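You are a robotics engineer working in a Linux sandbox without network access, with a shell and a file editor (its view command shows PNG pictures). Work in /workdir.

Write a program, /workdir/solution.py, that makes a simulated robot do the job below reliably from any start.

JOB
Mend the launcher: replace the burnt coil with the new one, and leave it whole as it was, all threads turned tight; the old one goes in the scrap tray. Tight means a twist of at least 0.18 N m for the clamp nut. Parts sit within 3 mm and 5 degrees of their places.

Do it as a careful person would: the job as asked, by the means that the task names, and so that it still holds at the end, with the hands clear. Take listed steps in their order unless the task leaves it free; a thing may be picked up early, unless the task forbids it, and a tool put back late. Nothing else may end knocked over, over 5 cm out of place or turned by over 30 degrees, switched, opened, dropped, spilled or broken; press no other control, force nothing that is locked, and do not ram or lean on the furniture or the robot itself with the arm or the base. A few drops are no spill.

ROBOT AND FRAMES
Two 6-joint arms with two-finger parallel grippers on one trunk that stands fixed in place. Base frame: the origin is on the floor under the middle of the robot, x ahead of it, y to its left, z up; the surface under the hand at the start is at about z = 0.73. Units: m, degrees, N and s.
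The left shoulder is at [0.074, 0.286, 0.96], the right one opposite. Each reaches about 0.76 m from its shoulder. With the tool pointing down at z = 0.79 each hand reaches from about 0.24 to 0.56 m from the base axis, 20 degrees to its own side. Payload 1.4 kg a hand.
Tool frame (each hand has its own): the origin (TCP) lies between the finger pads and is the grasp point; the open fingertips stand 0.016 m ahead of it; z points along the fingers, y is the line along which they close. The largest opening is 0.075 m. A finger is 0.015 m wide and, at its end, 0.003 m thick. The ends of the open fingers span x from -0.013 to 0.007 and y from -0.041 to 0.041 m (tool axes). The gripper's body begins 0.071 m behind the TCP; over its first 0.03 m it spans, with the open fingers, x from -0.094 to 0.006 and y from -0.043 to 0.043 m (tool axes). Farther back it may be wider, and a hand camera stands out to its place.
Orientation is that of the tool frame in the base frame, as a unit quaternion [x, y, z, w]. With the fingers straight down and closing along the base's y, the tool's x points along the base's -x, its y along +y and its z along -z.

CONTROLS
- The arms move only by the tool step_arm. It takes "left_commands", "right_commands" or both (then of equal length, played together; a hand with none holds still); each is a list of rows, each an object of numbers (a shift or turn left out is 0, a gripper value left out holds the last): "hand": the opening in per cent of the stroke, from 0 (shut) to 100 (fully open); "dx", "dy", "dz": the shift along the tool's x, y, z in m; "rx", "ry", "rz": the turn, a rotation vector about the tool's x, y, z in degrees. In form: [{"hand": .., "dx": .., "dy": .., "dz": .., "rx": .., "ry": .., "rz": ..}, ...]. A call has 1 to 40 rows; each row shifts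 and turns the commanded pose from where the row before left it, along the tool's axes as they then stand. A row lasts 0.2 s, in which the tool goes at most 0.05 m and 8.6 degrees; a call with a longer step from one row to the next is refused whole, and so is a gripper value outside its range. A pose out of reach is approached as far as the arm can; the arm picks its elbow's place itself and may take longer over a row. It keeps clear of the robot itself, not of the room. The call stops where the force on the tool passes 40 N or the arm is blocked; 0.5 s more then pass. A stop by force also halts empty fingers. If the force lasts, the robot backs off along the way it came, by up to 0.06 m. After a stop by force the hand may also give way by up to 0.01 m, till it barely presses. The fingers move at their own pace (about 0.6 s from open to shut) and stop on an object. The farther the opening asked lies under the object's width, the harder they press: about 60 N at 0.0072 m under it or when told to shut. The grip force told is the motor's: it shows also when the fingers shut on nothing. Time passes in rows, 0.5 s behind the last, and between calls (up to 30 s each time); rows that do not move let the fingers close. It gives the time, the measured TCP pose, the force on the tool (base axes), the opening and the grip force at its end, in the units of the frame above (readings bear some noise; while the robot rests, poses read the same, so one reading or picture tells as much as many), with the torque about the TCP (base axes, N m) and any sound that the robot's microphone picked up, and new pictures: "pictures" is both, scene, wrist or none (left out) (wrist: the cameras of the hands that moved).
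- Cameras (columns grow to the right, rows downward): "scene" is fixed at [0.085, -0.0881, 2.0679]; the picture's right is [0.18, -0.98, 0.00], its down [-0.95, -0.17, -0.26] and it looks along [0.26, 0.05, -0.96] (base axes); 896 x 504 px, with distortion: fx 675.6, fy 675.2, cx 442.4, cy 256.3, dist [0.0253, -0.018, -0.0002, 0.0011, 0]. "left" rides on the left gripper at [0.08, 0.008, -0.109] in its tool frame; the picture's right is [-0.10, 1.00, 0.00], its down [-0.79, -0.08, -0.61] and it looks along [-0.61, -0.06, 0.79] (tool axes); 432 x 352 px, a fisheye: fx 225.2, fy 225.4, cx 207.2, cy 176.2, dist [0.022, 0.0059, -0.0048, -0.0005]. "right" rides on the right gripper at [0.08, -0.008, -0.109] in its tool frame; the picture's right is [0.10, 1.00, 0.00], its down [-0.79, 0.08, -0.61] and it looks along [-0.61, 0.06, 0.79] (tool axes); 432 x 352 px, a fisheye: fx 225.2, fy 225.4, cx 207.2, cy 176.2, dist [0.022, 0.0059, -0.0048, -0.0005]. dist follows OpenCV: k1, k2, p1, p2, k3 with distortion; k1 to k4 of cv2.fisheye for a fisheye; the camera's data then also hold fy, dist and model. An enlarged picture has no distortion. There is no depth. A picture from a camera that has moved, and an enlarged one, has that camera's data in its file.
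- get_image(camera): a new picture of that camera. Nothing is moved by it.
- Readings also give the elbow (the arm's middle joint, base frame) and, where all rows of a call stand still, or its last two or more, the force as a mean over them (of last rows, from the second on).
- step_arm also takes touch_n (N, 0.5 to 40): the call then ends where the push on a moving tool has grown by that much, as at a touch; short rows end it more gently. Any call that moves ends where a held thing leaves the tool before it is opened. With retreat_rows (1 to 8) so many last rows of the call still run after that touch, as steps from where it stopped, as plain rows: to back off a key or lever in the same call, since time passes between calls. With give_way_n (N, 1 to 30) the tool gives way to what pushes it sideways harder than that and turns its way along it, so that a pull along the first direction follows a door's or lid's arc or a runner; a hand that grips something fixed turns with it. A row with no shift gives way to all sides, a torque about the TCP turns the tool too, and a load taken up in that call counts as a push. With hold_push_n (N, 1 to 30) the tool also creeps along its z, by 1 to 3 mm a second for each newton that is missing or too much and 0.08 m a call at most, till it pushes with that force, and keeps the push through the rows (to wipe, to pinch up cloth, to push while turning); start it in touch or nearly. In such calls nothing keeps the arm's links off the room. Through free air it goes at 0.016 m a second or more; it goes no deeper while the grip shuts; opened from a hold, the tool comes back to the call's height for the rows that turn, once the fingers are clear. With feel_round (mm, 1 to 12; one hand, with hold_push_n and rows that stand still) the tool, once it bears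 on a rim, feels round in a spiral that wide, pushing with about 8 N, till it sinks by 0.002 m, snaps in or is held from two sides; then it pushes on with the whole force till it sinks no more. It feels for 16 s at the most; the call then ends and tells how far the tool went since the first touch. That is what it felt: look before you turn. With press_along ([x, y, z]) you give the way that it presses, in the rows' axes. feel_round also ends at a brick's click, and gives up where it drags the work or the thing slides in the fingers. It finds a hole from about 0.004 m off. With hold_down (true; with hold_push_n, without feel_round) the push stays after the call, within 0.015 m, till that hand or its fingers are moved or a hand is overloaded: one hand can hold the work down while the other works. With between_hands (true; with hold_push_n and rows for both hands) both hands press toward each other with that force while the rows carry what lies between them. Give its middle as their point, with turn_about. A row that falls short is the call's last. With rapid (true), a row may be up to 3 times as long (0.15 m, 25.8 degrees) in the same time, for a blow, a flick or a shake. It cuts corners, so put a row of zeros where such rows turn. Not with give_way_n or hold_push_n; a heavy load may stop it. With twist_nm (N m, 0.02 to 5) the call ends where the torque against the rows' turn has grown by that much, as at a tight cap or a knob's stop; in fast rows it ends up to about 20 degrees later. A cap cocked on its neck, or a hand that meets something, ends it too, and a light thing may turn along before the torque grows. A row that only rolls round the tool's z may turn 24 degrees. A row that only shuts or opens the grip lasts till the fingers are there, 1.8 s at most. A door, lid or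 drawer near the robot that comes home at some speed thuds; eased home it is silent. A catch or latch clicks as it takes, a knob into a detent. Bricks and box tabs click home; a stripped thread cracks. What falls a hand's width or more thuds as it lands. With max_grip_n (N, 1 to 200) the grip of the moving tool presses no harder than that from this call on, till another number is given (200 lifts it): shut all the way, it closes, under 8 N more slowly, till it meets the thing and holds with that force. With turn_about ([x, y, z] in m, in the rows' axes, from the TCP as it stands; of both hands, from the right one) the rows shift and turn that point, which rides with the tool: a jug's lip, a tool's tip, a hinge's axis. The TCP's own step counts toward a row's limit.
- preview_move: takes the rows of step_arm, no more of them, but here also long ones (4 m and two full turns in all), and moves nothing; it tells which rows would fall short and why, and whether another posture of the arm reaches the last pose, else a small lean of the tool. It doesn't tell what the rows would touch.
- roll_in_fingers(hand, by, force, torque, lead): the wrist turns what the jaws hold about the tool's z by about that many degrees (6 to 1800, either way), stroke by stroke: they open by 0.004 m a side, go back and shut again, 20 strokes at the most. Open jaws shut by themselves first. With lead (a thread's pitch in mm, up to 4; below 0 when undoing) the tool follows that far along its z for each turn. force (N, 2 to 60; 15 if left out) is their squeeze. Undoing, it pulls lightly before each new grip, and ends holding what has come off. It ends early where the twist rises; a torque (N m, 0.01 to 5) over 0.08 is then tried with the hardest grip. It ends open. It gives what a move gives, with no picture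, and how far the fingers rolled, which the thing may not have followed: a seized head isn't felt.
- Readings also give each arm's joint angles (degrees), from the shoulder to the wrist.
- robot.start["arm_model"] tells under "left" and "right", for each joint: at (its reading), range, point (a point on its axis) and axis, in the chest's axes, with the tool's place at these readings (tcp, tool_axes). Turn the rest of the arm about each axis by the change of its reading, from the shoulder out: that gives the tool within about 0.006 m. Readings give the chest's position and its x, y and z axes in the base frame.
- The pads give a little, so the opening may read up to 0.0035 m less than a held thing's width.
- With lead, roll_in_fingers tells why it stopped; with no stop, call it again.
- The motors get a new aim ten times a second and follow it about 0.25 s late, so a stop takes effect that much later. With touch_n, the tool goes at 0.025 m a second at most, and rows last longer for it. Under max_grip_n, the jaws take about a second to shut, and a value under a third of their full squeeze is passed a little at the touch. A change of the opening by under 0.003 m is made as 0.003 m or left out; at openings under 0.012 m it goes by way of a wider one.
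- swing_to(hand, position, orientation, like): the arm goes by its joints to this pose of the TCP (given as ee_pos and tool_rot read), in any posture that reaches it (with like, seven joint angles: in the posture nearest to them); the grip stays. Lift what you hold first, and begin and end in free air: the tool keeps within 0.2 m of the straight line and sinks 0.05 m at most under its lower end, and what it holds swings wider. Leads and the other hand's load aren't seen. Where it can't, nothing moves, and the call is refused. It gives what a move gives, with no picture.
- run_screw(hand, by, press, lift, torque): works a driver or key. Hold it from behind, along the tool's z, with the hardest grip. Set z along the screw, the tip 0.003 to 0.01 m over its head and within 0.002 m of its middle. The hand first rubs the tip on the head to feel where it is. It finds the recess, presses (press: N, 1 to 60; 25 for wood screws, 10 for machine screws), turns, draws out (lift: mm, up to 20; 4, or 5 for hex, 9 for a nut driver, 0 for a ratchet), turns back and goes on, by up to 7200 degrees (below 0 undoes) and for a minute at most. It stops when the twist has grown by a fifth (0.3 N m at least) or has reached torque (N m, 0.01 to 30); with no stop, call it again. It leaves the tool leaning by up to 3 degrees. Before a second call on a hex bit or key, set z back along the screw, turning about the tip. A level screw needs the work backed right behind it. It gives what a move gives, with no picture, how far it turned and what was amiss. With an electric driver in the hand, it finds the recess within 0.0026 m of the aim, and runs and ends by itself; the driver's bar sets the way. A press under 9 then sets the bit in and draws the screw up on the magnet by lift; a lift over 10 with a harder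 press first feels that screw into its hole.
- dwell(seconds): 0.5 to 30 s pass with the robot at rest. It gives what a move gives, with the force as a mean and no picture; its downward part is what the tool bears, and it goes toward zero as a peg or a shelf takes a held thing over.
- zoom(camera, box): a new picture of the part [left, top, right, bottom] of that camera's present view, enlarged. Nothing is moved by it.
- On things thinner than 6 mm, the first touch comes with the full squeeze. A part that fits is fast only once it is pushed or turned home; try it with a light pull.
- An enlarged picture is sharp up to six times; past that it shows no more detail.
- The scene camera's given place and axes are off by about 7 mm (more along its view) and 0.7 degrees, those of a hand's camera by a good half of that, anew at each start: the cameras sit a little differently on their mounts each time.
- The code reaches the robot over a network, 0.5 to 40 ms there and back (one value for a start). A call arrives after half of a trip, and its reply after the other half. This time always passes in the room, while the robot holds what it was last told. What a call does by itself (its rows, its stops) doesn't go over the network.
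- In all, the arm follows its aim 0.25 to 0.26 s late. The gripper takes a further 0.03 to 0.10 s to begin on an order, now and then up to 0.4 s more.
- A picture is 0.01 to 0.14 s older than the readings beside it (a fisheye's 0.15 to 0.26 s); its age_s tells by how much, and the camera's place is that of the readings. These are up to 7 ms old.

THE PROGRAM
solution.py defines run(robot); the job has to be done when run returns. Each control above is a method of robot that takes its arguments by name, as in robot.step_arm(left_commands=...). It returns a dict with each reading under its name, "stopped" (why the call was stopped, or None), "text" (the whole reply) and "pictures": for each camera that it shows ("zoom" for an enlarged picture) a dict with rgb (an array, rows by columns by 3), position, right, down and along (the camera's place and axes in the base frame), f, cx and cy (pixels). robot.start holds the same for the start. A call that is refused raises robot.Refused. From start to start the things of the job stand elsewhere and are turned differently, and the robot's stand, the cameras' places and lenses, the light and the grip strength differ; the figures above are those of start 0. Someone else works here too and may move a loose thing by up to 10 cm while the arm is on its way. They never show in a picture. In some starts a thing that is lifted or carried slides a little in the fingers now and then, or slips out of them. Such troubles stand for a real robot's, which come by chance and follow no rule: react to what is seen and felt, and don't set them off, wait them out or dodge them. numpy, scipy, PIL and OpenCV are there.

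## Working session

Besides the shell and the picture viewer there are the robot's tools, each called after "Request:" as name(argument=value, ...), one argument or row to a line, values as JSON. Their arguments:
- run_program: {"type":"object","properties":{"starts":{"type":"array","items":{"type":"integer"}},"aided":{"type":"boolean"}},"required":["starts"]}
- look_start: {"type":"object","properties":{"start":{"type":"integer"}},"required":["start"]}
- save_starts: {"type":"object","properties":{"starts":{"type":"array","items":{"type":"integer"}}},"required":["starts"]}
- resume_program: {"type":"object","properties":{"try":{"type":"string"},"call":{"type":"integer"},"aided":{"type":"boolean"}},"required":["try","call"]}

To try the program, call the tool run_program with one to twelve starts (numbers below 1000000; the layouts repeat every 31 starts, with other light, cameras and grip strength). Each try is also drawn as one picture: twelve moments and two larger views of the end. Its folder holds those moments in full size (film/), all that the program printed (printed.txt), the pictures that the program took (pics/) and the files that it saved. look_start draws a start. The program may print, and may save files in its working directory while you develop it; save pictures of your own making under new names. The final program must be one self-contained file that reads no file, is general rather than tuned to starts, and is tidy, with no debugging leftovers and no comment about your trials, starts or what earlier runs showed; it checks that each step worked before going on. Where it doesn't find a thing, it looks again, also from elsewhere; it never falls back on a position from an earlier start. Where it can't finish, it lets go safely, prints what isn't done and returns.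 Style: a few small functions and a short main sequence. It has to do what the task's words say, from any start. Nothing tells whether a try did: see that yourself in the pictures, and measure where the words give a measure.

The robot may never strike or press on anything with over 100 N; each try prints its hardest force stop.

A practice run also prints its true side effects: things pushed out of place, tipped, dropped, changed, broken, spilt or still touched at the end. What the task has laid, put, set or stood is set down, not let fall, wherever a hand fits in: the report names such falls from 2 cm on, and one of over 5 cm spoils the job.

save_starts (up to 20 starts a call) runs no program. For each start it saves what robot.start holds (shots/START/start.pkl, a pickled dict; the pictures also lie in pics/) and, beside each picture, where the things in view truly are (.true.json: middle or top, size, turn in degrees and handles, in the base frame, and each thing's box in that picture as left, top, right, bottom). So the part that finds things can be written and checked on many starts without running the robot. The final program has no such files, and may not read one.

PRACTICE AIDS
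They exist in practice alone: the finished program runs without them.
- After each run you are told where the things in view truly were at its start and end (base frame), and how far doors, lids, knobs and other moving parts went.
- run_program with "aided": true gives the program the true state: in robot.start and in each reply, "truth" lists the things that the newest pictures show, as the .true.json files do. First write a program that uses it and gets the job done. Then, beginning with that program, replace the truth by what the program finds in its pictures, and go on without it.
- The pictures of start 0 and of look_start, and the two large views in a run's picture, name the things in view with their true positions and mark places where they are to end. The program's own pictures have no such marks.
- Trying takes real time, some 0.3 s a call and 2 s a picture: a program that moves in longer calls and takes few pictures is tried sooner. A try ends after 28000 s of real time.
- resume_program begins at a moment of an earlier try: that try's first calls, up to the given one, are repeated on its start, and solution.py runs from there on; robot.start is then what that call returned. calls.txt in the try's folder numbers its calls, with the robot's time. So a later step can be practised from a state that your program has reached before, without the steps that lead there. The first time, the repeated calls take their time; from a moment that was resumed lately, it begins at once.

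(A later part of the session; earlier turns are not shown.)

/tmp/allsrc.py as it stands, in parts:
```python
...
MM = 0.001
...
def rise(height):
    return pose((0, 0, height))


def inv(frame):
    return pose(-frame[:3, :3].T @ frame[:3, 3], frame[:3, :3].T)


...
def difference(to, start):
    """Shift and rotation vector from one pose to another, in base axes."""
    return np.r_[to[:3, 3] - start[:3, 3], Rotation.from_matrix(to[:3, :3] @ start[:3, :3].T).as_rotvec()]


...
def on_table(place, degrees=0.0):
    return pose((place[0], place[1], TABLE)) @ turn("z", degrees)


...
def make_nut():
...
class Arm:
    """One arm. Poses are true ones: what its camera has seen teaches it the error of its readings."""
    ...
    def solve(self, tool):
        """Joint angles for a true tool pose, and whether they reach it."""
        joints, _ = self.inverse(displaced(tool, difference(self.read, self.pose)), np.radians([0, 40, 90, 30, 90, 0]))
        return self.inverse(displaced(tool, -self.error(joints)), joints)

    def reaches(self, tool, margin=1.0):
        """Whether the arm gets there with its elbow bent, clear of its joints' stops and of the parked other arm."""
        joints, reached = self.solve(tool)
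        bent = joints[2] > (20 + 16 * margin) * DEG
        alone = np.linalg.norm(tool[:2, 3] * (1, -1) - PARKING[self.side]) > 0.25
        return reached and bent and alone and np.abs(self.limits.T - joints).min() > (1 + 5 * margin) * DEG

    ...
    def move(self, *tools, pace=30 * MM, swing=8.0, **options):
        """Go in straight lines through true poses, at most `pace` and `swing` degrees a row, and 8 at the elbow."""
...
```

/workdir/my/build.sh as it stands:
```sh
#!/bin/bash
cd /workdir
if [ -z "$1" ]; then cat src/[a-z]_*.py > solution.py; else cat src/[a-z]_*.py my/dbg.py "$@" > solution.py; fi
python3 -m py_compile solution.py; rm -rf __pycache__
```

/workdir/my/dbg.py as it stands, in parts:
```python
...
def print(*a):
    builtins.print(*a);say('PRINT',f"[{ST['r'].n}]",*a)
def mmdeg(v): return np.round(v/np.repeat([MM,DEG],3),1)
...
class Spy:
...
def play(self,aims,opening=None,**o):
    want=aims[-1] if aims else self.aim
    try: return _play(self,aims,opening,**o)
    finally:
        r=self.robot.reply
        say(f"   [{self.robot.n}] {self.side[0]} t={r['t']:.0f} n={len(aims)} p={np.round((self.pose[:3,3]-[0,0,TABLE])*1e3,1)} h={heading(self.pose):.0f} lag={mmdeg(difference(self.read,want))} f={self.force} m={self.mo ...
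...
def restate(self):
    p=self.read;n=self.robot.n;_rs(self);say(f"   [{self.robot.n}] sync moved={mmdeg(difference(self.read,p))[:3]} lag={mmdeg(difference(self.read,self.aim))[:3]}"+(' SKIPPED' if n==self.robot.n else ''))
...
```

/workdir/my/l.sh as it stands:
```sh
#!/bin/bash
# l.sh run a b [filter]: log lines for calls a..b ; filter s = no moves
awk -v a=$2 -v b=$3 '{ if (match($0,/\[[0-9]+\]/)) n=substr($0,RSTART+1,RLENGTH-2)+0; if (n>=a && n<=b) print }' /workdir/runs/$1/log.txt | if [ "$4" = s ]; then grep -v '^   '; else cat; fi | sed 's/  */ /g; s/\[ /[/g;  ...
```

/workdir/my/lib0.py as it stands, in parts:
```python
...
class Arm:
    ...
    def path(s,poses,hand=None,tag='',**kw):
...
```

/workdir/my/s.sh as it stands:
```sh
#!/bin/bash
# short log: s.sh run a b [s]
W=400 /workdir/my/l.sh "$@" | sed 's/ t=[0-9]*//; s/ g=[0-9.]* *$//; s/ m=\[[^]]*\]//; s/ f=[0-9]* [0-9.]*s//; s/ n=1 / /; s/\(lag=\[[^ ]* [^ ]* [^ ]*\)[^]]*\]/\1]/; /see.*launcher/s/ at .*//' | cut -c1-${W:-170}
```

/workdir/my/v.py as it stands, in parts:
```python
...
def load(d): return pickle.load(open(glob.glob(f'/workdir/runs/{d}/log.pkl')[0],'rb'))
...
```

Request:
run_program(
  starts=[4,15,30,39,55,36,58,32,41,31,57,59],
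  aided=true,
)

```text
start 4: the program ran to its end; ended at 1370 s after 1167 calls; force stops 0; side effects: none; picture: runs/020_start4/film.png
truly, at the start (base frame, m): new coil middle [0.423, 0.15, 0.755], turned -139.0 degrees; clamp bridge middle [0.46, -0.02, 0.802], turned -90.0 degrees; clamp nut middle [0.414, -0.02, 0.804], turned -90.0 degrees; clamp nut middle [0.506, -0.02, 0.804], turned -90.0 degrees; burnt coil middle [0.46, -0.02, 0.765], turned -90.0 degrees; scrap tray top [0.281, 0.11, 0.736], turned -142.0 degrees; scrap tray middle [0.281, 0.11, 0.746], turned -142.0 degrees; black bus bar middle [0.44, -0.5, 0.745], turned 89.0 degrees; launcher base middle [0.46, -0.02, 0.768], turned -90.0 degrees; red plug middle [0.285, 0.414, 0.738], turned 179.0 degrees; blue plug middle [0.242, 0.399, 0.738], turned 179.0 degrees; can capacitor middle [0.512, -0.429, 0.767], turned -65.0 degrees; can capacitor middle [0.512, -0.353, 0.767], turned -120.0 degrees; yellow plug middle [0.201, 0.417, 0.738], turned 1.0 degrees; leaflet middle [0.714, 0.084, 0.863], turned -90.0 degrees; can capacitor middle [0.597, -0.427, 0.767], turned -102.0 degrees
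truly, at the end (base frame, m): new coil middle [0.493, -0.014, 0.765], turned -104.0 degrees; clamp bridge middle [0.493, -0.013, 0.802], turned -104.0 degrees; clamp nut middle [0.448, -0.002, 0.804], turned -51.0 degrees; clamp nut middle [0.537, -0.025, 0.804], turned -152.0 degrees; burnt coil middle [0.28, 0.113, 0.759], turned 45.0 degrees; scrap tray top [0.281, 0.11, 0.736], turned -142.0 degrees; red plug middle [0.285, 0.414, 0.738], turned 179.0 degrees; blue plug middle [0.242, 0.399, 0.738], turned 179.0 degrees; yellow plug middle [0.201, 0.417, 0.738], turned 1.0 degrees; black plug middle [0.33, 0.559, 0.738], turned 1.0 degrees; black bus bar middle [0.44, -0.5, 0.745], turned 89.0 degrees; can capacitor middle [0.512, -0.429, 0.767], turned -65.0 degrees; can capacitor middle [0.512, -0.353, 0.767], turned -120.0 degrees; scrap tray middle [0.281, 0.11, 0.746], turned -142.0 degrees; can capacitor middle [0.597, -0.427, 0.767], turned -102.0 degrees; can capacitor middle [0.598, -0.357, 0.767], turned -50.0 degrees
Trying again: the fingers have lost the clamp nut.
Trying again: the clamp nut is not seen on its stud.
Trying again: the clamp bridge did not go down into its place.
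The launcher is mended.

start 15: the program ran to its end; ended at 1203 s after 1022 calls; force stops 0; side effects: none; picture: runs/020_start15/film.png
truly, at the start (base frame, m): new coil middle [0.283, 0.26, 0.754], turned -115.0 degrees; clamp bridge middle [0.51, -0.07, 0.802], turned -90.0 degrees; clamp nut middle [0.464, -0.07, 0.804], turned -90.0 degrees; clamp nut middle [0.556, -0.07, 0.804], turned -90.0 degrees; burnt coil middle [0.51, -0.07, 0.765], turned -90.0 degrees; scrap tray top [0.333, -0.015, 0.736], turned 78.0 degrees; scrap tray middle [0.333, -0.015, 0.746], turned 78.0 degrees; launcher base middle [0.51, -0.07, 0.768], turned -90.0 degrees; blue plug middle [0.292, 0.349, 0.738], turned 179.0 degrees; red plug middle [0.335, 0.364, 0.738], turned 179.0 degrees; yellow plug middle [0.251, 0.367, 0.738], turned 1.0 degrees; can capacitor middle [0.562, -0.403, 0.767], turned -120.0 degrees
truly, at the end (base frame, m): new coil middle [0.51, -0.07, 0.765], turned -90.0 degrees; clamp bridge middle [0.511, -0.07, 0.802], turned -90.0 degrees; clamp nut middle [0.464, -0.07, 0.804], turned -97.0 degrees; clamp nut middle [0.556, -0.071, 0.804], turned -112.0 degrees; burnt coil middle [0.335, -0.014, 0.759], turned -66.0 degrees; scrap tray top [0.333, -0.015, 0.736], turned 78.0 degrees; yellow plug middle [0.251, 0.367, 0.738], turned 1.0 degrees; blue plug middle [0.292, 0.349, 0.738], turned 179.0 degrees; red plug middle [0.335, 0.364, 0.738], turned 179.0 degrees; black plug middle [0.38, 0.509, 0.738], turned 1.0 degrees; black bus bar middle [0.49, -0.55, 0.745], turned 89.0 degrees; can capacitor middle [0.562, -0.403, 0.767], turned -120.0 degrees; can capacitor middle [0.562, -0.479, 0.767], turned -65.0 degrees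; can capacitor middle [0.648, -0.407, 0.767], turned -50.0 degrees; can capacitor middle [0.647, -0.477, 0.767], turned -102.0 degrees
The launcher is mended.

start 30: the program ran to its end; ended at 1027 s after 890 calls; force stops 0; side effects: none; picture: runs/020_start30/film.png
truly, at the start (base frame, m): new coil middle [0.327, -0.14, 0.755], turned 171.0 degrees; clamp bridge middle [0.46, -0.12, 0.802], turned -90.0 degrees; clamp nut middle [0.414, -0.12, 0.804], turned -90.0 degrees; clamp nut middle [0.506, -0.12, 0.804], turned -90.0 degrees; burnt coil middle [0.46, -0.12, 0.765], turned -90.0 degrees; scrap tray top [0.266, 0.011, 0.736], turned -71.0 degrees; scrap tray middle [0.266, 0.011, 0.746], turned -71.0 degrees; launcher base middle [0.46, -0.12, 0.768], turned -90.0 degrees; blue plug middle [0.242, 0.299, 0.738], turned 179.0 degrees; red plug middle [0.285, 0.314, 0.738], turned 179.0 degrees; can capacitor middle [0.512, -0.453, 0.767], turned -120.0 degrees; yellow plug middle [0.201, 0.317, 0.738], turned 1.0 degrees; can capacitor middle [0.512, -0.529, 0.767], turned -65.0 degrees; can capacitor middle [0.598, -0.457, 0.767], turned -50.0 degrees; black bus bar middle [0.44, -0.6, 0.745], turned 89.0 degrees
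truly, at the end (base frame, m): new coil middle [0.46, -0.12, 0.765], turned 90.0 degrees; clamp bridge middle [0.461, -0.119, 0.802], turned -90.0 degrees; clamp nut middle [0.414, -0.12, 0.804], turned -97.0 degrees; clamp nut middle [0.506, -0.12, 0.804], turned -39.0 degrees; burnt coil middle [0.269, 0.0, 0.759], turned 47.0 degrees; scrap tray top [0.266, 0.011, 0.736], turned -71.0 degrees; black plug middle [0.33, 0.459, 0.738], turned 1.0 degrees; red plug middle [0.285, 0.314, 0.738], turned 179.0 degrees; yellow plug middle [0.201, 0.317, 0.738], turned 1.0 degrees; blue plug middle [0.242, 0.299, 0.738], turned 179.0 degrees; can capacitor middle [0.512, -0.453, 0.767], turned -120.0 degrees; black bus bar middle [0.44, -0.6, 0.745], turned 89.0 degrees; can capacitor middle [0.512, -0.529, 0.767], turned -65.0 degrees; can capacitor middle [0.598, -0.457, 0.767], turned -50.0 degrees; can capacitor middle [0.597, -0.527, 0.767], turned -102.0 degrees; launcher base middle [0.46, -0.12, 0.768], turned -90.0 degrees
The launcher is mended.

start 39: the program ran to its end; ended at 1106 s after 960 calls; force stops 0; side effects: none; picture: runs/020_start39/film.png
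truly, at the start (base frame, m): new coil middle [0.396, 0.189, 0.755], turned -25.0 degrees; clamp bridge middle [0.51, -0.07, 0.802], turned -90.0 degrees; clamp nut middle [0.464, -0.07, 0.804], turned -90.0 degrees; clamp nut middle [0.556, -0.07, 0.804], turned -90.0 degrees; burnt coil middle [0.51, -0.07, 0.765], turned -90.0 degrees; scrap tray top [0.301, 0.056, 0.736], turned -117.0 degrees; scrap tray middle [0.301, 0.056, 0.746], turned -117.0 degrees; launcher base middle [0.51, -0.07, 0.768], turned -90.0 degrees; blue plug middle [0.292, 0.349, 0.738], turned 179.0 degrees; red plug middle [0.335, 0.364, 0.738], turned 179.0 degrees; yellow plug middle [0.251, 0.367, 0.738], turned 1.0 degrees; can capacitor middle [0.562, -0.403, 0.767], turned -120.0 degrees; can capacitor middle [0.562, -0.479, 0.767], turned -65.0 degrees; can capacitor middle [0.648, -0.407, 0.767], turned -50.0 degrees; black bus bar middle [0.49, -0.55, 0.745], turned 89.0 degrees
truly, at the end (base frame, m): new coil middle [0.511, -0.07, 0.765], turned -90.0 degrees; clamp bridge middle [0.51, -0.07, 0.802], turned -90.0 degrees; clamp nut middle [0.465, -0.07, 0.804], turned -169.0 degrees; clamp nut middle [0.557, -0.07, 0.804], turned -174.0 degrees; burnt coil middle [0.303, 0.06, 0.759], turned -44.0 degrees; scrap tray top [0.301, 0.056, 0.736], turned -117.0 degrees; yellow plug middle [0.251, 0.367, 0.738], turned 1.0 degrees; blue plug middle [0.292, 0.349, 0.738], turned 179.0 degrees; red plug middle [0.335, 0.364, 0.738], turned 179.0 degrees; black plug middle [0.38, 0.509, 0.738], turned 1.0 degrees; black bus bar middle [0.49, -0.55, 0.745], turned 89.0 degrees; can capacitor middle [0.562, -0.403, 0.767], turned -120.0 degrees; can capacitor middle [0.562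, -0.479, 0.767], turned -65.0 degrees; can capacitor middle [0.648, -0.407, 0.767], turned -50.0 degrees; scrap tray middle [0.301, 0.056, 0.746], turned -117.0 degrees
The launcher is mended.

start 55: the program ran to its end; ended at 1144 s after 976 calls; force stops 0; side effects: none; picture: runs/020_start55/film.png
truly, at the start (base frame, m): new coil middle [0.236, 0.132, 0.755], turned 72.0 degrees; clamp bridge middle [0.46, -0.02, 0.802], turned -90.0 degrees; clamp nut middle [0.414, -0.02, 0.804], turned -90.0 degrees; clamp nut middle [0.506, -0.02, 0.804], turned -90.0 degrees; burnt coil middle [0.46, -0.02, 0.765], turned -90.0 degrees; scrap tray top [0.483, 0.183, 0.736], turned 110.0 degrees; black bus bar middle [0.44, -0.5, 0.745], turned 89.0 degrees; scrap tray middle [0.483, 0.183, 0.746], turned 110.0 degrees; can capacitor middle [0.512, -0.429, 0.767], turned -65.0 degrees; can capacitor middle [0.512, -0.353, 0.767], turned -120.0 degrees; launcher base middle [0.46, -0.02, 0.768], turned -90.0 degrees; blue plug middle [0.242, 0.399, 0.738], turned 179.0 degrees; red plug middle [0.285, 0.414, 0.738], turned 179.0 degrees; yellow plug middle [0.201, 0.417, 0.738], turned 1.0 degrees; can capacitor middle [0.597, -0.427, 0.767], turned -102.0 degrees; can capacitor middle [0.598, -0.357, 0.767], turned -50.0 degrees
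truly, at the end (base frame, m): new coil middle [0.46, -0.02, 0.765], turned -90.0 degrees; clamp bridge middle [0.461, -0.019, 0.802], turned -90.0 degrees; clamp nut middle [0.414, -0.02, 0.804], turned -51.0 degrees; clamp nut middle [0.506, -0.02, 0.804], turned -125.0 degrees; burnt coil middle [0.488, 0.189, 0.759], turned -47.0 degrees; scrap tray top [0.483, 0.184, 0.736], turned 110.0 degrees; red plug middle [0.285, 0.414, 0.738], turned 179.0 degrees; blue plug middle [0.242, 0.399, 0.738], turned 179.0 degrees; yellow plug middle [0.201, 0.417, 0.738], turned 1.0 degrees; black plug middle [0.33, 0.559, 0.738], turned 1.0 degrees; black bus bar middle [0.44, -0.5, 0.745], turned 89.0 degrees; can capacitor middle [0.512, -0.429, 0.767], turned -65.0 degrees; can capacitor middle [0.512, -0.353, 0.767], turned -120.0 degrees; scrap tray middle [0.483, 0.184, 0.746], turned 110.0 degrees; can capacitor middle [0.597, -0.427, 0.767], turned -102.0 degrees; can capacitor middle [0.598, -0.357, 0.767], turned -50.0 degrees
The launcher is mended.

start 36: the program ran to its end; ended at 892 s after 823 calls; force stops 0; side effects: none; picture: runs/020_start36/film.png
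truly, at the start (base frame, m): new coil middle [0.407, -0.228, 0.755], turned -103.0 degrees; clamp bridge middle [0.56, -0.22, 0.802], turned -90.0 degrees; clamp nut middle [0.514, -0.22, 0.804], turned -90.0 degrees; clamp nut middle [0.606, -0.22, 0.804], turned -90.0 degrees; burnt coil middle [0.56, -0.22, 0.765], turned -90.0 degrees; scrap tray top [0.513, 0.073, 0.736], turned -123.0 degrees; blue plug middle [0.342, 0.199, 0.738], turned 179.0 degrees; yellow plug middle [0.301, 0.217, 0.738], turned 1.0 degrees; red plug middle [0.385, 0.214, 0.738], turned 179.0 degrees; scrap tray middle [0.513, 0.073, 0.746], turned -123.0 degrees; launcher base middle [0.56, -0.22, 0.768], turned -90.0 degrees; black plug middle [0.43, 0.359, 0.738], turned 1.0 degrees
truly, at the end (base frame, m): new coil middle [0.407, -0.228, 0.755], turned -103.0 degrees; clamp bridge middle [0.433, -0.402, 0.745], turned -90.0 degrees; clamp nut middle [0.44, -0.328, 0.741], turned -24.0 degrees; clamp nut middle [0.44, -0.159, 0.741], turned -111.0 degrees; burnt coil middle [0.565, -0.218, 0.777], turned -36.0 degrees; scrap tray top [0.513, 0.073, 0.736], turned -123.0 degrees; black plug middle [0.43, 0.359, 0.738], turned 1.0 degrees; yellow plug middle [0.301, 0.217, 0.738], turned 1.0 degrees; blue plug middle [0.342, 0.199, 0.738], turned 179.0 degrees; red plug middle [0.385, 0.214, 0.738], turned 179.0 degrees; launcher base middle [0.56, -0.22, 0.768], turned -90.0 degrees; can capacitor middle [0.612, -0.553, 0.767], turned -120.0 degrees
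Trying again: the right arm: stopped in row 5 (right hand): the held thing left the tool.
Trying again: the burnt coil is nowhere to be seen.
Trying again: the burnt coil is nowhere to be seen.
Trying again: the burnt coil is nowhere to be seen.
Trying again: the burnt coil is nowhere to be seen.
Trying again: the burnt coil is nowhere to be seen.
Trying again: the burnt coil is nowhere to be seen.
Trying again: the burnt coil is nowhere to be seen.
Stopped: it failed eight times. Not done: put the burnt coil in the scrap tray; seat the new coil; put the clamp bridge back; screw on the far clamp nut; screw on the near clamp nut; tighten the near clamp nut; tighten the far clamp nut.

start 58: the program ran to its end; ended at 1187 s after 1052 calls; force stops 0; side effects: none; picture: runs/020_start58/film.png
truly, at the start (base frame, m): new coil middle [0.302, 0.234, 0.755], turned 145.0 degrees; clamp bridge middle [0.51, -0.07, 0.802], turned -90.0 degrees; clamp nut middle [0.464, -0.07, 0.804], turned -90.0 degrees; clamp nut middle [0.556, -0.07, 0.804], turned -90.0 degrees; burnt coil middle [0.51, -0.07, 0.765], turned -90.0 degrees; scrap tray top [0.467, 0.194, 0.736], turned 112.0 degrees; launcher base middle [0.51, -0.07, 0.768], turned -90.0 degrees; scrap tray middle [0.467, 0.194, 0.746], turned 112.0 degrees; blue plug middle [0.292, 0.349, 0.738], turned 179.0 degrees; red plug middle [0.335, 0.364, 0.738], turned 179.0 degrees; yellow plug middle [0.251, 0.367, 0.738], turned 1.0 degrees; can capacitor middle [0.562, -0.403, 0.767], turned -120.0 degrees
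truly, at the end (base frame, m): new coil middle [0.51, -0.07, 0.765], turned 90.0 degrees; clamp bridge middle [0.51, -0.07, 0.802], turned -90.0 degrees; clamp nut middle [0.464, -0.07, 0.804], turned -161.0 degrees; clamp nut middle [0.556, -0.071, 0.804], turned -147.0 degrees; burnt coil middle [0.47, 0.2, 0.759], turned -45.0 degrees; scrap tray top [0.467, 0.194, 0.736], turned 112.0 degrees; yellow plug middle [0.251, 0.367, 0.738], turned 1.0 degrees; blue plug middle [0.292, 0.349, 0.738], turned 179.0 degrees; red plug middle [0.335, 0.364, 0.738], turned 179.0 degrees; black plug middle [0.38, 0.509, 0.738], turned 1.0 degrees; black bus bar middle [0.49, -0.55, 0.745], turned 89.0 degrees; can capacitor middle [0.562, -0.403, 0.767], turned -120.0 degrees; can capacitor middle [0.562, -0.479, 0.767], turned -65.0 degrees; scrap tray middle [0.467, 0.194, 0.746], turned 112.0 degrees; can capacitor middle [0.648, -0.407, 0.767], turned -50.0 degrees
Trying again: the new coil cannot be put down as it lies in the fingers.
The launcher is mended.

start 32: the program ran to its end; ended at 594 s after 507 calls; force stops 1, the hardest at 40 N; side effects: bl base was pushed out of place; picture: runs/020_start32/film.png
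truly, at the start (base frame, m): new coil middle [0.381, 0.135, 0.755], turned 156.0 degrees; clamp bridge middle [0.51, -0.07, 0.802], turned -90.0 degrees; clamp nut middle [0.464, -0.07, 0.804], turned -90.0 degrees; clamp nut middle [0.556, -0.07, 0.804], turned -90.0 degrees; burnt coil middle [0.51, -0.07, 0.765], turned -90.0 degrees; scrap tray top [0.326, 0.023, 0.736], turned -174.0 degrees; scrap tray middle [0.326, 0.023, 0.746], turned -174.0 degrees; launcher base middle [0.51, -0.07, 0.768], turned -90.0 degrees; blue plug middle [0.292, 0.349, 0.738], turned 179.0 degrees; red plug middle [0.335, 0.364, 0.738], turned 179.0 degrees; yellow plug middle [0.251, 0.367, 0.738], turned 1.0 degrees; can capacitor middle [0.562, -0.403, 0.767], turned -120.0 degrees
truly, at the end (base frame, m): new coil middle [0.381, 0.135, 0.755], turned 156.0 degrees; clamp bridge middle [0.408, -0.029, 0.802], turned -146.0 degrees; clamp nut middle [0.296, -0.013, 0.741], turned -137.0 degrees; clamp nut middle [0.433, -0.068, 0.809], turned 156.0 degrees; burnt coil middle [0.407, -0.029, 0.765], turned -146.0 degrees; scrap tray top [0.301, 0.059, 0.736], turned -169.0 degrees; yellow plug middle [0.251, 0.367, 0.738], turned 1.0 degrees; blue plug middle [0.292, 0.349, 0.738], turned 179.0 degrees; red plug middle [0.335, 0.364, 0.738], turned 179.0 degrees; black plug middle [0.38, 0.509, 0.738], turned 1.0 degrees; black bus bar middle [0.49, -0.55, 0.745], turned 89.0 degrees; can capacitor middle [0.562, -0.403, 0.767], turned -120.0 degrees; can capacitor middle [0.562, -0.479, 0.767], turned -65.0 degrees; scrap tray middle [0.301, 0.059, 0.746], turned -169.0 degrees
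Trying again: the fingers have lost the clamp nut.
Trying again: the clamp nut is not where it was.
Trying again: the clamp nut does not come up.
Trying again: the right arm: stopped in row 16 (right hand): the force on the tool passed its limit at 40 N (the readings are from after the stop).
Trying again: the clamp nut does not come up.
Trying again: the clamp nut does not come up.
Trying again: the clamp nut does not come up.
Trying again: the clamp nut does not come up.
Stopped: it failed eight times. Not done: take off the far clamp nut; take off the clamp bridge; put the burnt coil in the scrap tray; seat the new coil; put the clamp bridge back; screw on the far clamp nut; screw on the near clamp nut; tighten the near clamp nut; tighten the far clamp nut.

start 41: the program ran to its end; ended at 797 s after 817 calls; force stops 0; side effects: none; picture: runs/020_start41/film.png
truly, at the start (base frame, m): new coil middle [0.306, 0.103, 0.755], turned 115.0 degrees; clamp bridge middle [0.46, -0.07, 0.802], turned -90.0 degrees; clamp nut middle [0.414, -0.07, 0.804], turned -90.0 degrees; clamp nut middle [0.506, -0.07, 0.804], turned -90.0 degrees; burnt coil middle [0.46, -0.07, 0.765], turned -90.0 degrees; scrap tray top [0.471, 0.183, 0.736], turned -88.0 degrees; black bus bar middle [0.44, -0.55, 0.745], turned 89.0 degrees; can capacitor middle [0.512, -0.479, 0.767], turned -65.0 degrees; scrap tray middle [0.471, 0.183, 0.746], turned -88.0 degrees; can capacitor middle [0.512, -0.403, 0.767], turned -120.0 degrees; launcher base middle [0.46, -0.07, 0.768], turned -90.0 degrees; blue plug middle [0.242, 0.349, 0.738], turned 179.0 degrees; red plug middle [0.285, 0.364, 0.738], turned 179.0 degrees; can capacitor middle [0.597, -0.477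, 0.767], turned -102.0 degrees; yellow plug middle [0.201, 0.367, 0.738], turned 1.0 degrees; can capacitor middle [0.598, -0.407, 0.767], turned -50.0 degrees
truly, at the end (base frame, m): new coil middle [0.306, 0.103, 0.755], turned 115.0 degrees; clamp bridge middle [0.368, -0.29, 0.745], turned -92.0 degrees; clamp nut middle [0.347, -0.059, 0.741], turned -172.0 degrees; clamp nut middle [0.287, -0.124, 0.741], turned -30.0 degrees; burnt coil middle [0.46, -0.07, 0.765], turned -90.0 degrees; scrap tray top [0.471, 0.183, 0.736], turned -88.0 degrees; red plug middle [0.285, 0.364, 0.738], turned 179.0 degrees; blue plug middle [0.242, 0.349, 0.738], turned 179.0 degrees; yellow plug middle [0.201, 0.367, 0.738], turned 1.0 degrees; black plug middle [0.33, 0.509, 0.738], turned 1.0 degrees; black bus bar middle [0.44, -0.55, 0.745], turned 89.0 degrees; can capacitor middle [0.512, -0.403, 0.767], turned -120.0 degrees; can capacitor middle [0.512, -0.479, 0.767], turned -65.0 degrees; scrap tray middle [0.471, 0.183, 0.746], turned -88.0 degrees; can capacitor middle [0.598, -0.407, 0.767], turned -50.0 degrees; can capacitor middle [0.597, -0.477, 0.767], turned -102.0 degrees
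Trying again: the place for the clamp nut is no longer free.
Trying again: the place for the clamp nut is no longer free.
Trying again: the place for the clamp nut is no longer free.
Trying again: the place for the clamp nut is no longer free.
Trying again: the place for the clamp bridge is no longer free.
Trying again: the place for the clamp bridge is no longer free.
Trying again: the place for the clamp bridge is no longer free.
Trying again: the place for the clamp bridge is no longer free.
Trying again: the place for the clamp bridge is no longer free.
Trying again: the place for the clamp bridge is no longer free.
Trying again: the place for the clamp bridge is no longer free.
Trying again: the place for the clamp bridge is no longer free.
Stopped: it failed eight times. Not done: take off the clamp bridge; put the burnt coil in the scrap tray; seat the new coil; put the clamp bridge back; screw on the far clamp nut; screw on the near clamp nut; tighten the near clamp nut; tighten the far clamp nut.

start 31: the program ran to its end; ended at 1116 s after 985 calls; force stops 0; side effects: none; picture: runs/020_start31/film.png
truly, at the start (base frame, m): new coil middle [0.36, 0.171, 0.755], turned 72.0 degrees; clamp bridge middle [0.46, -0.17, 0.802], turned -90.0 degrees; clamp nut middle [0.414, -0.17, 0.804], turned -90.0 degrees; clamp nut middle [0.506, -0.17, 0.804], turned -90.0 degrees; burnt coil middle [0.46, -0.17, 0.765], turned -90.0 degrees; scrap tray top [0.486, 0.105, 0.736], turned -106.0 degrees; blue plug middle [0.242, 0.249, 0.738], turned 179.0 degrees; red plug middle [0.285, 0.264, 0.738], turned 179.0 degrees; yellow plug middle [0.201, 0.267, 0.738], turned 1.0 degrees; scrap tray middle [0.486, 0.105, 0.746], turned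 -106.0 degrees; black bus bar middle [0.44, -0.65, 0.745], turned 89.0 degrees; can capacitor middle [0.512, -0.503, 0.767], turned -120.0 degrees; launcher base middle [0.46, -0.17, 0.768], turned -90.0 degrees; can capacitor middle [0.512, -0.579, 0.767], turned -65.0 degrees; black plug middle [0.33, 0.409, 0.738], turned 1.0 degrees; can capacitor middle [0.598, -0.507, 0.767], turned -50.0 degrees
truly, at the end (base frame, m): new coil middle [0.46, -0.17, 0.765], turned 89.0 degrees; clamp bridge middle [0.461, -0.171, 0.802], turned -91.0 degrees; clamp nut middle [0.414, -0.169, 0.804], turned -40.0 degrees; clamp nut middle [0.506, -0.171, 0.804], turned -175.0 degrees; burnt coil middle [0.482, 0.103, 0.759], turned -46.0 degrees; scrap tray top [0.486, 0.105, 0.736], turned -106.0 degrees; black plug middle [0.33, 0.409, 0.738], turned 1.0 degrees; red plug middle [0.285, 0.264, 0.738], turned 179.0 degrees; yellow plug middle [0.201, 0.267, 0.738], turned 1.0 degrees; blue plug middle [0.242, 0.249, 0.738], turned 179.0 degrees; can capacitor middle [0.512, -0.503, 0.767], turned -120.0 degrees; black bus bar middle [0.44, -0.65, 0.745], turned 89.0 degrees; can capacitor middle [0.512, -0.579, 0.767], turned -65.0 degrees; launcher base middle [0.46, -0.17, 0.768], turned -91.0 degrees; can capacitor middle [0.598, -0.507, 0.767], turned -50.0 degrees; can capacitor middle [0.597, -0.577, 0.767], turned -102.0 degrees
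Trying again: the burnt coil cannot be put down as it lies in the fingers.
Trying again: the new coil is not where it was.
The launcher is mended.

start 57: the program ran to its end; ended at 1029 s after 896 calls; force stops 0; side effects: none; picture: runs/020_start57/film.png
truly, at the start (base frame, m): new coil middle [0.38, 0.125, 0.755], turned -19.0 degrees; clamp bridge middle [0.46, -0.12, 0.802], turned -90.0 degrees; clamp nut middle [0.414, -0.12, 0.804], turned -90.0 degrees; clamp nut middle [0.506, -0.12, 0.804], turned -90.0 degrees; burnt coil middle [0.46, -0.12, 0.765], turned -90.0 degrees; scrap tray top [0.281, -0.021, 0.736], turned -96.0 degrees; scrap tray middle [0.281, -0.021, 0.746], turned -96.0 degrees; launcher base middle [0.46, -0.12, 0.768], turned -90.0 degrees; blue plug middle [0.242, 0.299, 0.738], turned 179.0 degrees; red plug middle [0.285, 0.314, 0.738], turned 179.0 degrees; yellow plug middle [0.201, 0.317, 0.738], turned 1.0 degrees; can capacitor middle [0.512, -0.453, 0.767], turned -120.0 degrees; leaflet middle [0.7, -0.17, 0.863], turned -90.0 degrees; can capacitor middle [0.512, -0.529, 0.767], turned -65.0 degrees; can capacitor middle [0.598, -0.457, 0.767], turned -50.0 degrees
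truly, at the end (base frame, m): new coil middle [0.46, -0.12, 0.765], turned -90.0 degrees; clamp bridge middle [0.46, -0.119, 0.802], turned -90.0 degrees; clamp nut middle [0.414, -0.12, 0.804], turned -96.0 degrees; clamp nut middle [0.506, -0.12, 0.804], turned -32.0 degrees; burnt coil middle [0.279, -0.019, 0.759], turned 48.0 degrees; scrap tray top [0.281, -0.021, 0.736], turned -96.0 degrees; yellow plug middle [0.201, 0.317, 0.738], turned 1.0 degrees; black plug middle [0.33, 0.459, 0.738], turned 1.0 degrees; red plug middle [0.285, 0.314, 0.738], turned 179.0 degrees; blue plug middle [0.242, 0.299, 0.738], turned 179.0 degrees; can capacitor middle [0.512, -0.453, 0.767], turned -120.0 degrees; black bus bar middle [0.44, -0.6, 0.745], turned 89.0 degrees; can capacitor middle [0.512, -0.529, 0.767], turned -65.0 degrees; can capacitor middle [0.598, -0.457, 0.767], turned -50.0 degrees; can capacitor middle [0.597, -0.527, 0.767], turned -102.0 degrees; launcher base middle [0.46, -0.12, 0.768], turned -90.0 degrees
The launcher is mended.

start 59: the program ran to its end; ended at 1030 s after 915 calls; force stops 0; side effects: none; picture: runs/020_start59/film.png
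truly, at the start (base frame, m): new coil middle [0.259, -0.087, 0.755], turned 48.0 degrees; clamp bridge middle [0.46, -0.12, 0.802], turned -90.0 degrees; clamp nut middle [0.414, -0.12, 0.804], turned -90.0 degrees; clamp nut middle [0.506, -0.12, 0.804], turned -90.0 degrees; burnt coil middle [0.46, -0.12, 0.765], turned -90.0 degrees; scrap tray top [0.461, 0.106, 0.736], turned -116.0 degrees; scrap tray middle [0.461, 0.106, 0.746], turned -116.0 degrees; launcher base middle [0.46, -0.12, 0.768], turned -90.0 degrees; blue plug middle [0.242, 0.299, 0.738], turned 179.0 degrees; red plug middle [0.285, 0.314, 0.738], turned 179.0 degrees; yellow plug middle [0.201, 0.317, 0.738], turned 1.0 degrees; can capacitor middle [0.512, -0.453, 0.767], turned -120.0 degrees; can capacitor middle [0.512, -0.529, 0.767], turned -65.0 degrees; can capacitor middle [0.598, -0.457, 0.767], turned -50.0 degrees
truly, at the end (base frame, m): new coil middle [0.461, -0.12, 0.765], turned -90.0 degrees; clamp bridge middle [0.461, -0.12, 0.802], turned -90.0 degrees; clamp nut middle [0.415, -0.12, 0.804], turned -73.0 degrees; clamp nut middle [0.507, -0.12, 0.804], turned -17.0 degrees; burnt coil middle [0.468, 0.111, 0.759], turned -74.0 degrees; scrap tray top [0.461, 0.107, 0.736], turned -116.0 degrees; black plug middle [0.33, 0.459, 0.738], turned 1.0 degrees; red plug middle [0.285, 0.314, 0.738], turned 179.0 degrees; blue plug middle [0.242, 0.299, 0.738], turned 179.0 degrees; yellow plug middle [0.201, 0.317, 0.738], turned 1.0 degrees; can capacitor middle [0.512, -0.453, 0.767], turned -120.0 degrees; black bus bar middle [0.44, -0.6, 0.745], turned 89.0 degrees; can capacitor middle [0.512, -0.529, 0.767], turned -65.0 degrees; can capacitor middle [0.598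, -0.457, 0.767], turned -50.0 degrees; can capacitor middle [0.597, -0.527, 0.767], turned -102.0 degrees; launcher base middle [0.461, -0.12, 0.768], turned -90.0 degrees
Trying again: the new coil can no longer be gripped as planned.
The launcher is mended.
```

```bash
cd /workdir
grep PRINT runs/020_start{4,32,41}/log.txt | cut -c1-130 | head -20; n=$(grep -m1 -o 'PRINT \[[0-9]*' runs/020_start32/log.txt | grep -o '[0-9]*$'); my/s.sh 020_start32 $((n-22)) $((n+8))
```

```text
runs/020_start4/log.txt:PRINT [219] Trying again: the fingers have lost the clamp nut.
runs/020_start4/log.txt:PRINT [354] Trying again: the clamp nut is not seen on its stud.
runs/020_start4/log.txt:PRINT [673] Trying again: the clamp bridge did not go down into its place.
runs/020_start4/log.txt:PRINT [1165] The launcher is mended.
runs/020_start32/log.txt:PRINT [221] Trying again: the fingers have lost the clamp nut.
runs/020_start32/log.txt:PRINT [258] Trying again: the clamp nut is not where it was.
runs/020_start32/log.txt:PRINT [284] Trying again: the clamp nut does not come up.
runs/020_start32/log.txt:PRINT [390] Trying again: the right arm: stopped in row 16 (right hand): the force on the tool passed its
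runs/020_start32/log.txt:PRINT [429] Trying again: the clamp nut does not come up.
runs/020_start32/log.txt:PRINT [453] Trying again: the clamp nut does not come up.
runs/020_start32/log.txt:PRINT [477] Trying again: the clamp nut does not come up.
runs/020_start32/log.txt:PRINT [503] Trying again: the clamp nut does not come up.
runs/020_start32/log.txt:PRINT [505] Stopped: it failed eight times. Not done: take off the far clamp nut; take off the clamp brid
runs/020_start41/log.txt:PRINT [118] Trying again: the place for the clamp nut is no longer free.
runs/020_start41/log.txt:PRINT [127] Trying again: the place for the clamp nut is no longer free.
runs/020_start41/log.txt:PRINT [214] Trying again: the place for the clamp nut is no longer free.
runs/020_start41/log.txt:PRINT [223] Trying again: the place for the clamp nut is no longer free.
runs/020_start41/log.txt:PRINT [492] Trying again: the place for the clamp bridge is no longer free.
runs/020_start41/log.txt:PRINT [501] Trying again: the place for the clamp bridge is no longer free.
runs/020_start41/log.txt:PRINT [580] Trying again: the place for the clamp bridge is no longer free.
 [199] r n=15 p=[554.8 -73.8 82.6] h=-36 lag=[-3. -1.5 -2.6] f=[-0.7 -0.7 -0.5] w=40.5
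 [200] sync moved=[1.4 1.5 1.6] lag=[-1.6 -0. -1.]
 [201] r p=[558.2 -72. 86.3] h=-36 lag=[-0.5 0.4 0.2] f=[-4. -4.3 1.2] w=40.5
raised[201] clamp nut [562.4 -75.7 77.9] h=2 tilt=0.0
 see[203] launcher 0.82 g=1 d=[3.9 -0.5 0.2 0.1 0.4 -0.3]
 see[204] clamp nut 0.74 g=1 d=[0. 0.4 -0.4 -0.4 0.1 -0.] at [562.4 -75.3 73.6] h=2 tilt=0.4 [([0.387, -0.099, 0.741], -142.0, 0), ([0.561, -0.073, 0.806], -81.0, 0)]
 -> raised 1.67
 [205] r n=15 p=[547.8 -92.9 68.1] h=89 lag=[-15.5 -10.9 -14.8] f=[-7.6 -1.2 -4.4] w=26.4
 [206] r n=15 p=[548.1 -78.3 79.] h=-36 lag=[-9.4 -5.5 -5.3] f=[-4.4 -3. 0.2] w=40.5
 [207] sync moved=[8.5 4.9 5.6] lag=[-0.9 -0.6 0.3]
 [208] r n=19 p=[551.3 -93.6 66.7] h=88 lag=[-15.1 -14.2 -19.6] f=[-1.1 0. -11.7] w=26.9
 [209] r n=16 p=[533.8 -84.9 74.8] h=-32 lag=[-24. -11.7 -8.4] f=[4.6 3.1 1.] w=41.3
 [210] sync moved=[13. 4.5 12.1] lag=[-11. -7.2 3.7]
 [211] r p=[545. -82.5 81.9] h=-37 lag=[-21. -14.9 -0.1] f=[-6.1 -1. 4.5] w=39.9
 [212] r p=[544.5 -82.3 80.7] h=-36 lag=[-29.8 -20.9 -2.7] f=[-5.4 -0.2 7.6] w=39.8
 [213] r p=[546.3 -80. 81.6] h=-36 lag=[-37. -25.2 -4.4] f=[-8.1 -2.8 5.7] w=39.9
 [214] r p=[547.9 -79.2 81.6] h=-36 lag=[-44.1 -30. -6.8] f=[-10.1 -4. 5.9] w=40.1
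 [215] r p=[565.5 -67.5 84.8] h=-36 lag=[-33.6 -23.8 -7.9] f=[-5.7 -2.7 2.5] w=40.1
 [216] r p=[571.3 -63.8 89.6] h=-36 lag=[-21.8 -17. -5.2] f=[-5.5 -2.1 1.5] w=40.1
 [217] r p=[569.4 -63.7 91.8] h=-37 lag=[-13.5 -11.1 -1.] f=[2. 1. 2.7] w=39.8
 [218] r p=[568.5 -65.1 90.8] h=-37 lag=[-5.7 -6.5 1.6] f=[-3.7 -4.2 -0.3] w=39.8
 [219] r p=[567.9 -65.8 90.2] h=-37 lag=[2.1 -2.1 4.] f=[-3.1 -1.5 1.9] w=39.8
 [220] r p=[561.8 -68.1 87.4] h=-36 lag=[3.8 0.4 4.3] f=[5.4 2.6 0.7] w=39.8
 [221] r n=19 p=[563.2 -80.6 85.1] h=89 lag=[-2.5 -1.6 -3.] f=[-2.9 0.1 -0.2] w=0.0
PRINT [221] Trying again: the fingers have lost the clamp nut.
back_off[221]
 [222] r n=3 p=[564.4 -80.4 86.1] h=89 lag=[-1.3 -1.5 -2.2] f=[5.9 0.5 -1.6] w=0.0
 [223] r n=3 p=[593.4 -74.9 124.2] h=89 lag=[29.7 4.5 10.7] f=[-0.6 -0.4 0.2] w=12.6
 see[225] clamp nut 0.27 g=1 d=[7.2 -7.6 -7.3 -0.5 0.7 0.] at [569.6 -83.3 67.] h=2 tilt=0.9 [([0.387, -0.099, 0.741], -142.0, 0), ([0.601, -0.062, 0.806], 173.0, 0)]
 [226] r n=17 p=[457.9 -141. 235.5] h=0 lag=[-0.6 -1. 0.6] f=[-5.5 -3. -2.5] w=12.9
 [227] sync moved=[0.6 1. 0.1] lag=[0. 0. 0.7]
 see[229] launcher 0.18 g=1 d=[-0.6 12.7 4. -1.8 -2.4 -3.2]
```

```bash
cd /workdir; n=$(grep -m1 -o 'PRINT \[[0-9]*' runs/020_start4/log.txt | grep -o '[0-9]*$'); my/s.sh 020_start4 $((n-14)) $((n+6))
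```

```text
 see[205] clamp nut 0.91 g=1 d=[0.3 1. -0.4 -0.5 0.7 -0.] at [509.7 -31.9 72.4] h=-0 tilt=0.8 [([0.341, -0.049, 0.741], -23.0, 0), ([0.512, -0.022, 0.804], 177.0, 0)]
 -> raised 0.45
 [206] r n=9 p=[504.6 -47.8 75.9] h=90 lag=[-4.9 -11. -7.7] f=[5. 0. -4.4] w=26.2
 [207] r n=10 p=[485.2 -39.9 80.9] h=-25 lag=[-21.1 -9. -2.4] f=[-3.9 -2.7 -1.8] w=41.2
 [208] sync moved=[4.2 2.5 4.] lag=[-16.9 -6.5 1.6]
 [209] r p=[490.3 -36.8 84.7] h=-26 lag=[-26.3 -9.9 1.8] f=[-7.5 -3.1 6.6] w=41.6
 [210] r p=[491.9 -36.1 85.8] h=-27 lag=[-35.2 -13.1 3.2] f=[-3.3 1.8 11.] w=42.0
 [211] r p=[492.9 -36.7 83.9] h=-28 lag=[-44.6 -17.6 2.7] f=[-13.4 -3.4 10.9] w=42.4
 [212] r p=[510.4 -33.6 83.2] h=-33 lag=[-36.9 -18.5 0.3] f=[-4.7 -0.3 3.1] w=41.0
 [213] r p=[513.3 -32.8 81.7] h=-32 lag=[-30.9 -19.4 -3.4] f=[-11.6 -5.4 3.6] w=40.8
 [214] r p=[513.3 -31.9 83.1] h=-31 lag=[-25.4 -19.6 -5.] f=[-8.5 -5.7 -0.5] w=40.8
 [215] r p=[513.9 -29.5 85.1] h=-30 lag=[-19.4 -17.8 -5.3] f=[0.3 -0.9 -0.8] w=40.6
 [216] r p=[514. -29.3 87.1] h=-30 lag=[-13.5 -16.3 -4.2] f=[2.5 0.4 -0.6] w=40.6
 [217] r p=[513.4 -29.2 87.5] h=-30 lag=[-8.3 -14.8 -3.1] f=[0.3 -1.8 -2.8] w=40.4
 [218] r p=[516.3 -19.5 92.] h=-29 lag=[0.6 -3.5 1.8] f=[5.3 3.2 0.] w=40.2
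 [219] r n=10 p=[506. -38.8 79.6] h=90 lag=[-3.3 -2. -4.6] f=[5.9 3.1 -1.] w=0.0
PRINT [219] Trying again: the fingers have lost the clamp nut.
back_off[219]
 [220] r n=3 p=[509.5 -37.2 84.3] h=90 lag=[0.1 -0.4 -0.4] f=[4.1 2.4 -0.3] w=0.0
 [221] r n=3 p=[514. -38.1 106.2] h=91 lag=[4.4 -0.9 -3.4] f=[5.7 2.4 -0.7] w=13.0
 see[223] clamp nut 0.25 g=1 d=[3. 0.2 -14. -2.4 2.6 0.1] at [512.4 -32.8 58.7] h=-0 tilt=3.5 [([0.341, -0.049, 0.741], -23.0, 0), ([0.536, -0.023, 0.804], -131.0, 0)]
 [224] r n=16 p=[367.2 -59.7 260.3] h=0 lag=[-1.2 0.2 1.3] f=[-3.6 -2.3 -2.3] w=13.0
 [225] sync moved=[0.5 0.1 -0.5] lag=[-0.7 0.3 0.8]
```

```bash
cd /workdir; my/s.sh 020_start4 160 206 | grep -v "^ *see.*nut" | cut -c1-130; sed -n 203,209p runs/020_start4/calls.txt | cut -c1-300; grep -c . runs/020_start4/calls.txt
```

```text
 [160] r n=0 p=[338.8 -64.8 22.6] h=26 lag=[-0.4 0.2 0.6] f=[-0.4 -1. 2.] w=39.2
 [161] r n=4 p=[338.4 -65.9 46.8] h=26 lag=[-0.4 -1.1 -0.8] f=[-0.3 0. -2.1] w=39.2
persist[161] take_off clamp nut [509.4 -33. 77.9] h=-0 tilt=0.0
unscrew[161] clamp nut [509.4 -33. 77.9] h=-0 tilt=0.0
reach_for_nut[161] clamp nut
 see[163] launcher 0.82 g=1 d=[2.8 -1.9 -3.4 -0.2 -0.7 0.9]
 [164] r n=16 p=[503.6 -31. 111.7] h=-19 lag=[-2.1 0.7 2.1] f=[1.6 1.2 -0.3] w=39.2
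 [165] sync moved=[0.4 0. -1.3] lag=[-1.7 0.7 0.8]
 see[167] launcher 0.89 g=1 d=[2.9 -1.2 0.9 -0.1 -0.1 0.6]
 [168] r n=17 p=[509.4 -35.6 111.9] h=80 lag=[0.6 1.1 2.2] f=[0.5 0.7 1.3] w=39.2
 [169] sync moved=[0.7 -0.8 -0.1] lag=[1.3 0.3 2.1]
 see[171] launcher 0.84 g=1 d=[0.1 0.4 1.1 0.2 0.2 0.5]
approach[171] clamp nut 
 [172] r n=12 p=[506.1 -33.7 129.1] h=15 lag=[0.4 0.3 -0.6] f=[-1.2 0.3 -0.2] w=39.2
 [173] sync moved=[0. 0.1 0.] lag=[0.4 0.4 -0.6]
 [174] r n=0 p=[506.1 -33.6 129.2] h=15 lag=[0.4 0.4 -0.5] f=[0.1 -1.7 -1.] w=39.2
 see[176] launcher 0.84 g=1 d=[-2.5 1.4 0.5 -0.2 0.3 0.5]
 [178] r p=[504. -35.2 103.9] h=15 lag=[-1.8 -1.3 -0.7] f=[4.5 3. -0.4] w=39.2
 see[180] launcher 0.89 g=1 d=[-1.3 0.1 0.4 0.2 0.2 0.4]
 [182] r p=[506.2 -34.4 102.2] h=15 lag=[-1.3 -1.3 1.6] f=[-3.8 -2.9 0.3] w=39.2
 [183] r p=[506.5 -33.9 98.7] h=15 lag=[-0.9 -1.1 2.] f=[-0.9 -1.3 0.5] w=39.2
 [184] r p=[506.6 -33.6 95.7] h=15 lag=[-0.4 -0.7 2.9] f=[0.8 -0.5 1.6] w=39.2
 [185] r p=[506.4 -34. 90.9] h=15 lag=[-0.1 -0.9 2.1] f=[0.5 -0.9 0.3] w=39.2
 [186] r p=[505.9 -33.9 85.7] h=15 lag=[-0.3 -0.9 1.] f=[-0.8 -0.8 0.] w=39.2
 [187] r p=[505.2 -33.2 84.4] h=15 lag=[-0.8 -0.3 0.8] f=[1.5 1.6 1.6] w=39.2
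 -> spanner right hold 0 -29 91
 [188] r n=4 p=[506.2 -30.6 87.4] h=-29 lag=[0.1 0.6 2.6] f=[0.3 0.2 -1.1] w=39.2
 [189] sync moved=[-0.7 -0.1 -1.8] lag=[-0.6 0.5 0.8]
raised[189] clamp nut [509.4 -33. 77.9] h=-0 tilt=0.0
 see[191] launcher 0.84 g=1 d=[0.2 1.8 0. -0.1 0.1 0.2]
 -> raised -0.18
 [193] r n=9 p=[500.5 -42.7 76.5] h=90 lag=[-9. -6. -6.5] f=[8.3 6. -0.2] w=26.0
 [194] r n=8 p=[506.8 -31.3 88.1] h=-29 lag=[0.7 -0.2 3.2] f=[3. 2.1 0.] w=40.2
 [195] sync moved=[-0.9 0.2 -2.] lag=[-0.2 0. 1.2]
 [196] r n=8 p=[499.7 -47.2 70.5] h=90 lag=[-9.8 -10.5 -12.3] f=[6.4 2.7 -6.1] w=26.2
 [197] r n=8 p=[496.8 -34.6 82.5] h=-27 lag=[-9.3 -3.7 -1.7] f=[0.9 0.9 0.1] w=40.2
 [198] sync moved=[6.1 3.7 -0.6] lag=[-3.2 0. -2.3]
 [199] r p=[506.8 -30.4 85.4] h=-30 lag=[-1.6 0.6 -1.5] f=[-3.5 -2.1 -0.4] w=40.2
 [200] r n=9 p=[507.5 -47.9 80.3] h=90 lag=[-2.1 -11.1 -3.6] f=[9.6 0.7 0.9] w=26.2
 [201] r n=8 p=[505.1 -31.4 84.9] h=-29 lag=[-1. -0.3 -0.5] f=[3.6 1.8 0.] w=40.2
 [202] sync moved=[0.7 0.8 0.9] lag=[-0.3 0.5 0.4]
raised[202] clamp nut [509.4 -33. 77.9] h=-0 tilt=0.0
 see[204] launcher 0.89 g=1 d=[7.8 0.9 0.4 0. 0.1 -2.5]
 -> raised 0.45
 [206] r n=9 p=[504.6 -47.8 75.9] h=90 lag=[-4.9 -11. -7.7] f=[5. 0. -4.4] w=26.2
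203 255.3 s dwell
204 255.3 s zoom
205 255.6 s zoom
206 259.2 s step_arm
207 262.3 s step_arm
208 263.0 s swing_to
209 263.7 s step_arm
1167
```

```bash
cd /workdir; cat > /tmp/q.py <<'E'
import sys;sys.path.insert(0,'/workdir/my')
from v import *
L=load('020_start4')
for e in L:
    if e['kind']=='see' and e['name']=='launcher' and 160<e['n']<206: print(e['n'],np.degrees(e['q']),e['read'][:3,3]*1e3,mmdeg(difference(e['pose']@inv(e['mount']),e['read'])))
E
python3 /tmp/q.py
cat > my/exp9.py <<'E'
def run(robot):
    ST['r']=r=Spy(robot);a=Arm(r,'right')
    def T(h,R,z=.072): 
        return on_table((.06+R,-.3),h)@rise(z+.08)@make_nut().holds[0].tool
    def rep(tag):
        q=a.solve(a.aim)[0]
        builtins.print(tag,mmdeg(difference(a.read,a.aim)),'q',np.degrees(q).round(),'dq',np.degrees(a.joints-q).round(1),f"t={r.reply['t']:.1f}",[l[:150] for l in r.reply['text'].split('\n') if not l.startswith(('t:','left_','right_','chest','stopped')) and 'joints allow' not in l])
    def sw(R,h0,h1,step,**kw):
        a.play([T(h,R) for h in np.linspace(h0,h1,int(abs(h1-h0)/step)+2)[1:]],**kw);rep(f'{step} {list(kw)} ->{h1}')
        if abs(difference(a.read,a.aim)[:3]).max()>3*MM: a.play([a.aim]);rep('   zero')
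        a.restate()
    R=max(R for R in np.arange(.4,.6,.002) if a.reaches(T(60,R)));builtins.print(R)
    a.move(rise(.05)@T(-60,R-.05),T(-60,R));a.restate()
    for step,kw in ((20,dict(rapid=True)),(20,dict(rapid=True)),(13,dict(rapid=True)),(8,dict(rapid=True)),(8,{}),(5,{})):
        sw(R,-60,60,step,**kw);sw(R,60,-60,step,**kw)
E
my/build.sh my/exp9.py
```

```text
163 [ 41.   29.4 119.9  11.3  95.9  13.8] [340.4 -65.  769.1] [-1.9 -0.8  9.7  2.9 -4.4  0.1]
167 [ 33.8  60.8  45.7  63.4 108.7  50.7] [501.9 -29.5 833.5] [ 2.2 -1.4  8.9  2.3 -4.9  0.2]
171 [ 27.9  62.3  42.4  64.8  70.  -49.7] [509.7 -33.5 835.8] [ 0.4 -3.   7.9  2.  -5.1 -0. ]
176 [31.7 53.2 56.3 51.4 96.1 14.9] [506.9 -31.6 851.7] [-0.7 -2.   9.6  2.2 -4.8 -0.3]
180 [31.9 54.2 60.1 47.3 96.1 15. ] [502.8 -31.7 826.4] [ 1.  -3.5  9.3  2.2 -5.  -0.7]
191 [ 34.1  65.7  41.4  66.  111.3  60.5] [504.6 -29.  810.3] [ 0.9 -1.5  7.3  2.4 -4.8 -0.4]
204 [ 34.1  66.7  39.4  67.2 111.2  60.6] [505.5 -28.1 810.7] [ 0.4 -2.4  7.3  2.4 -4.8 -0.4]
```

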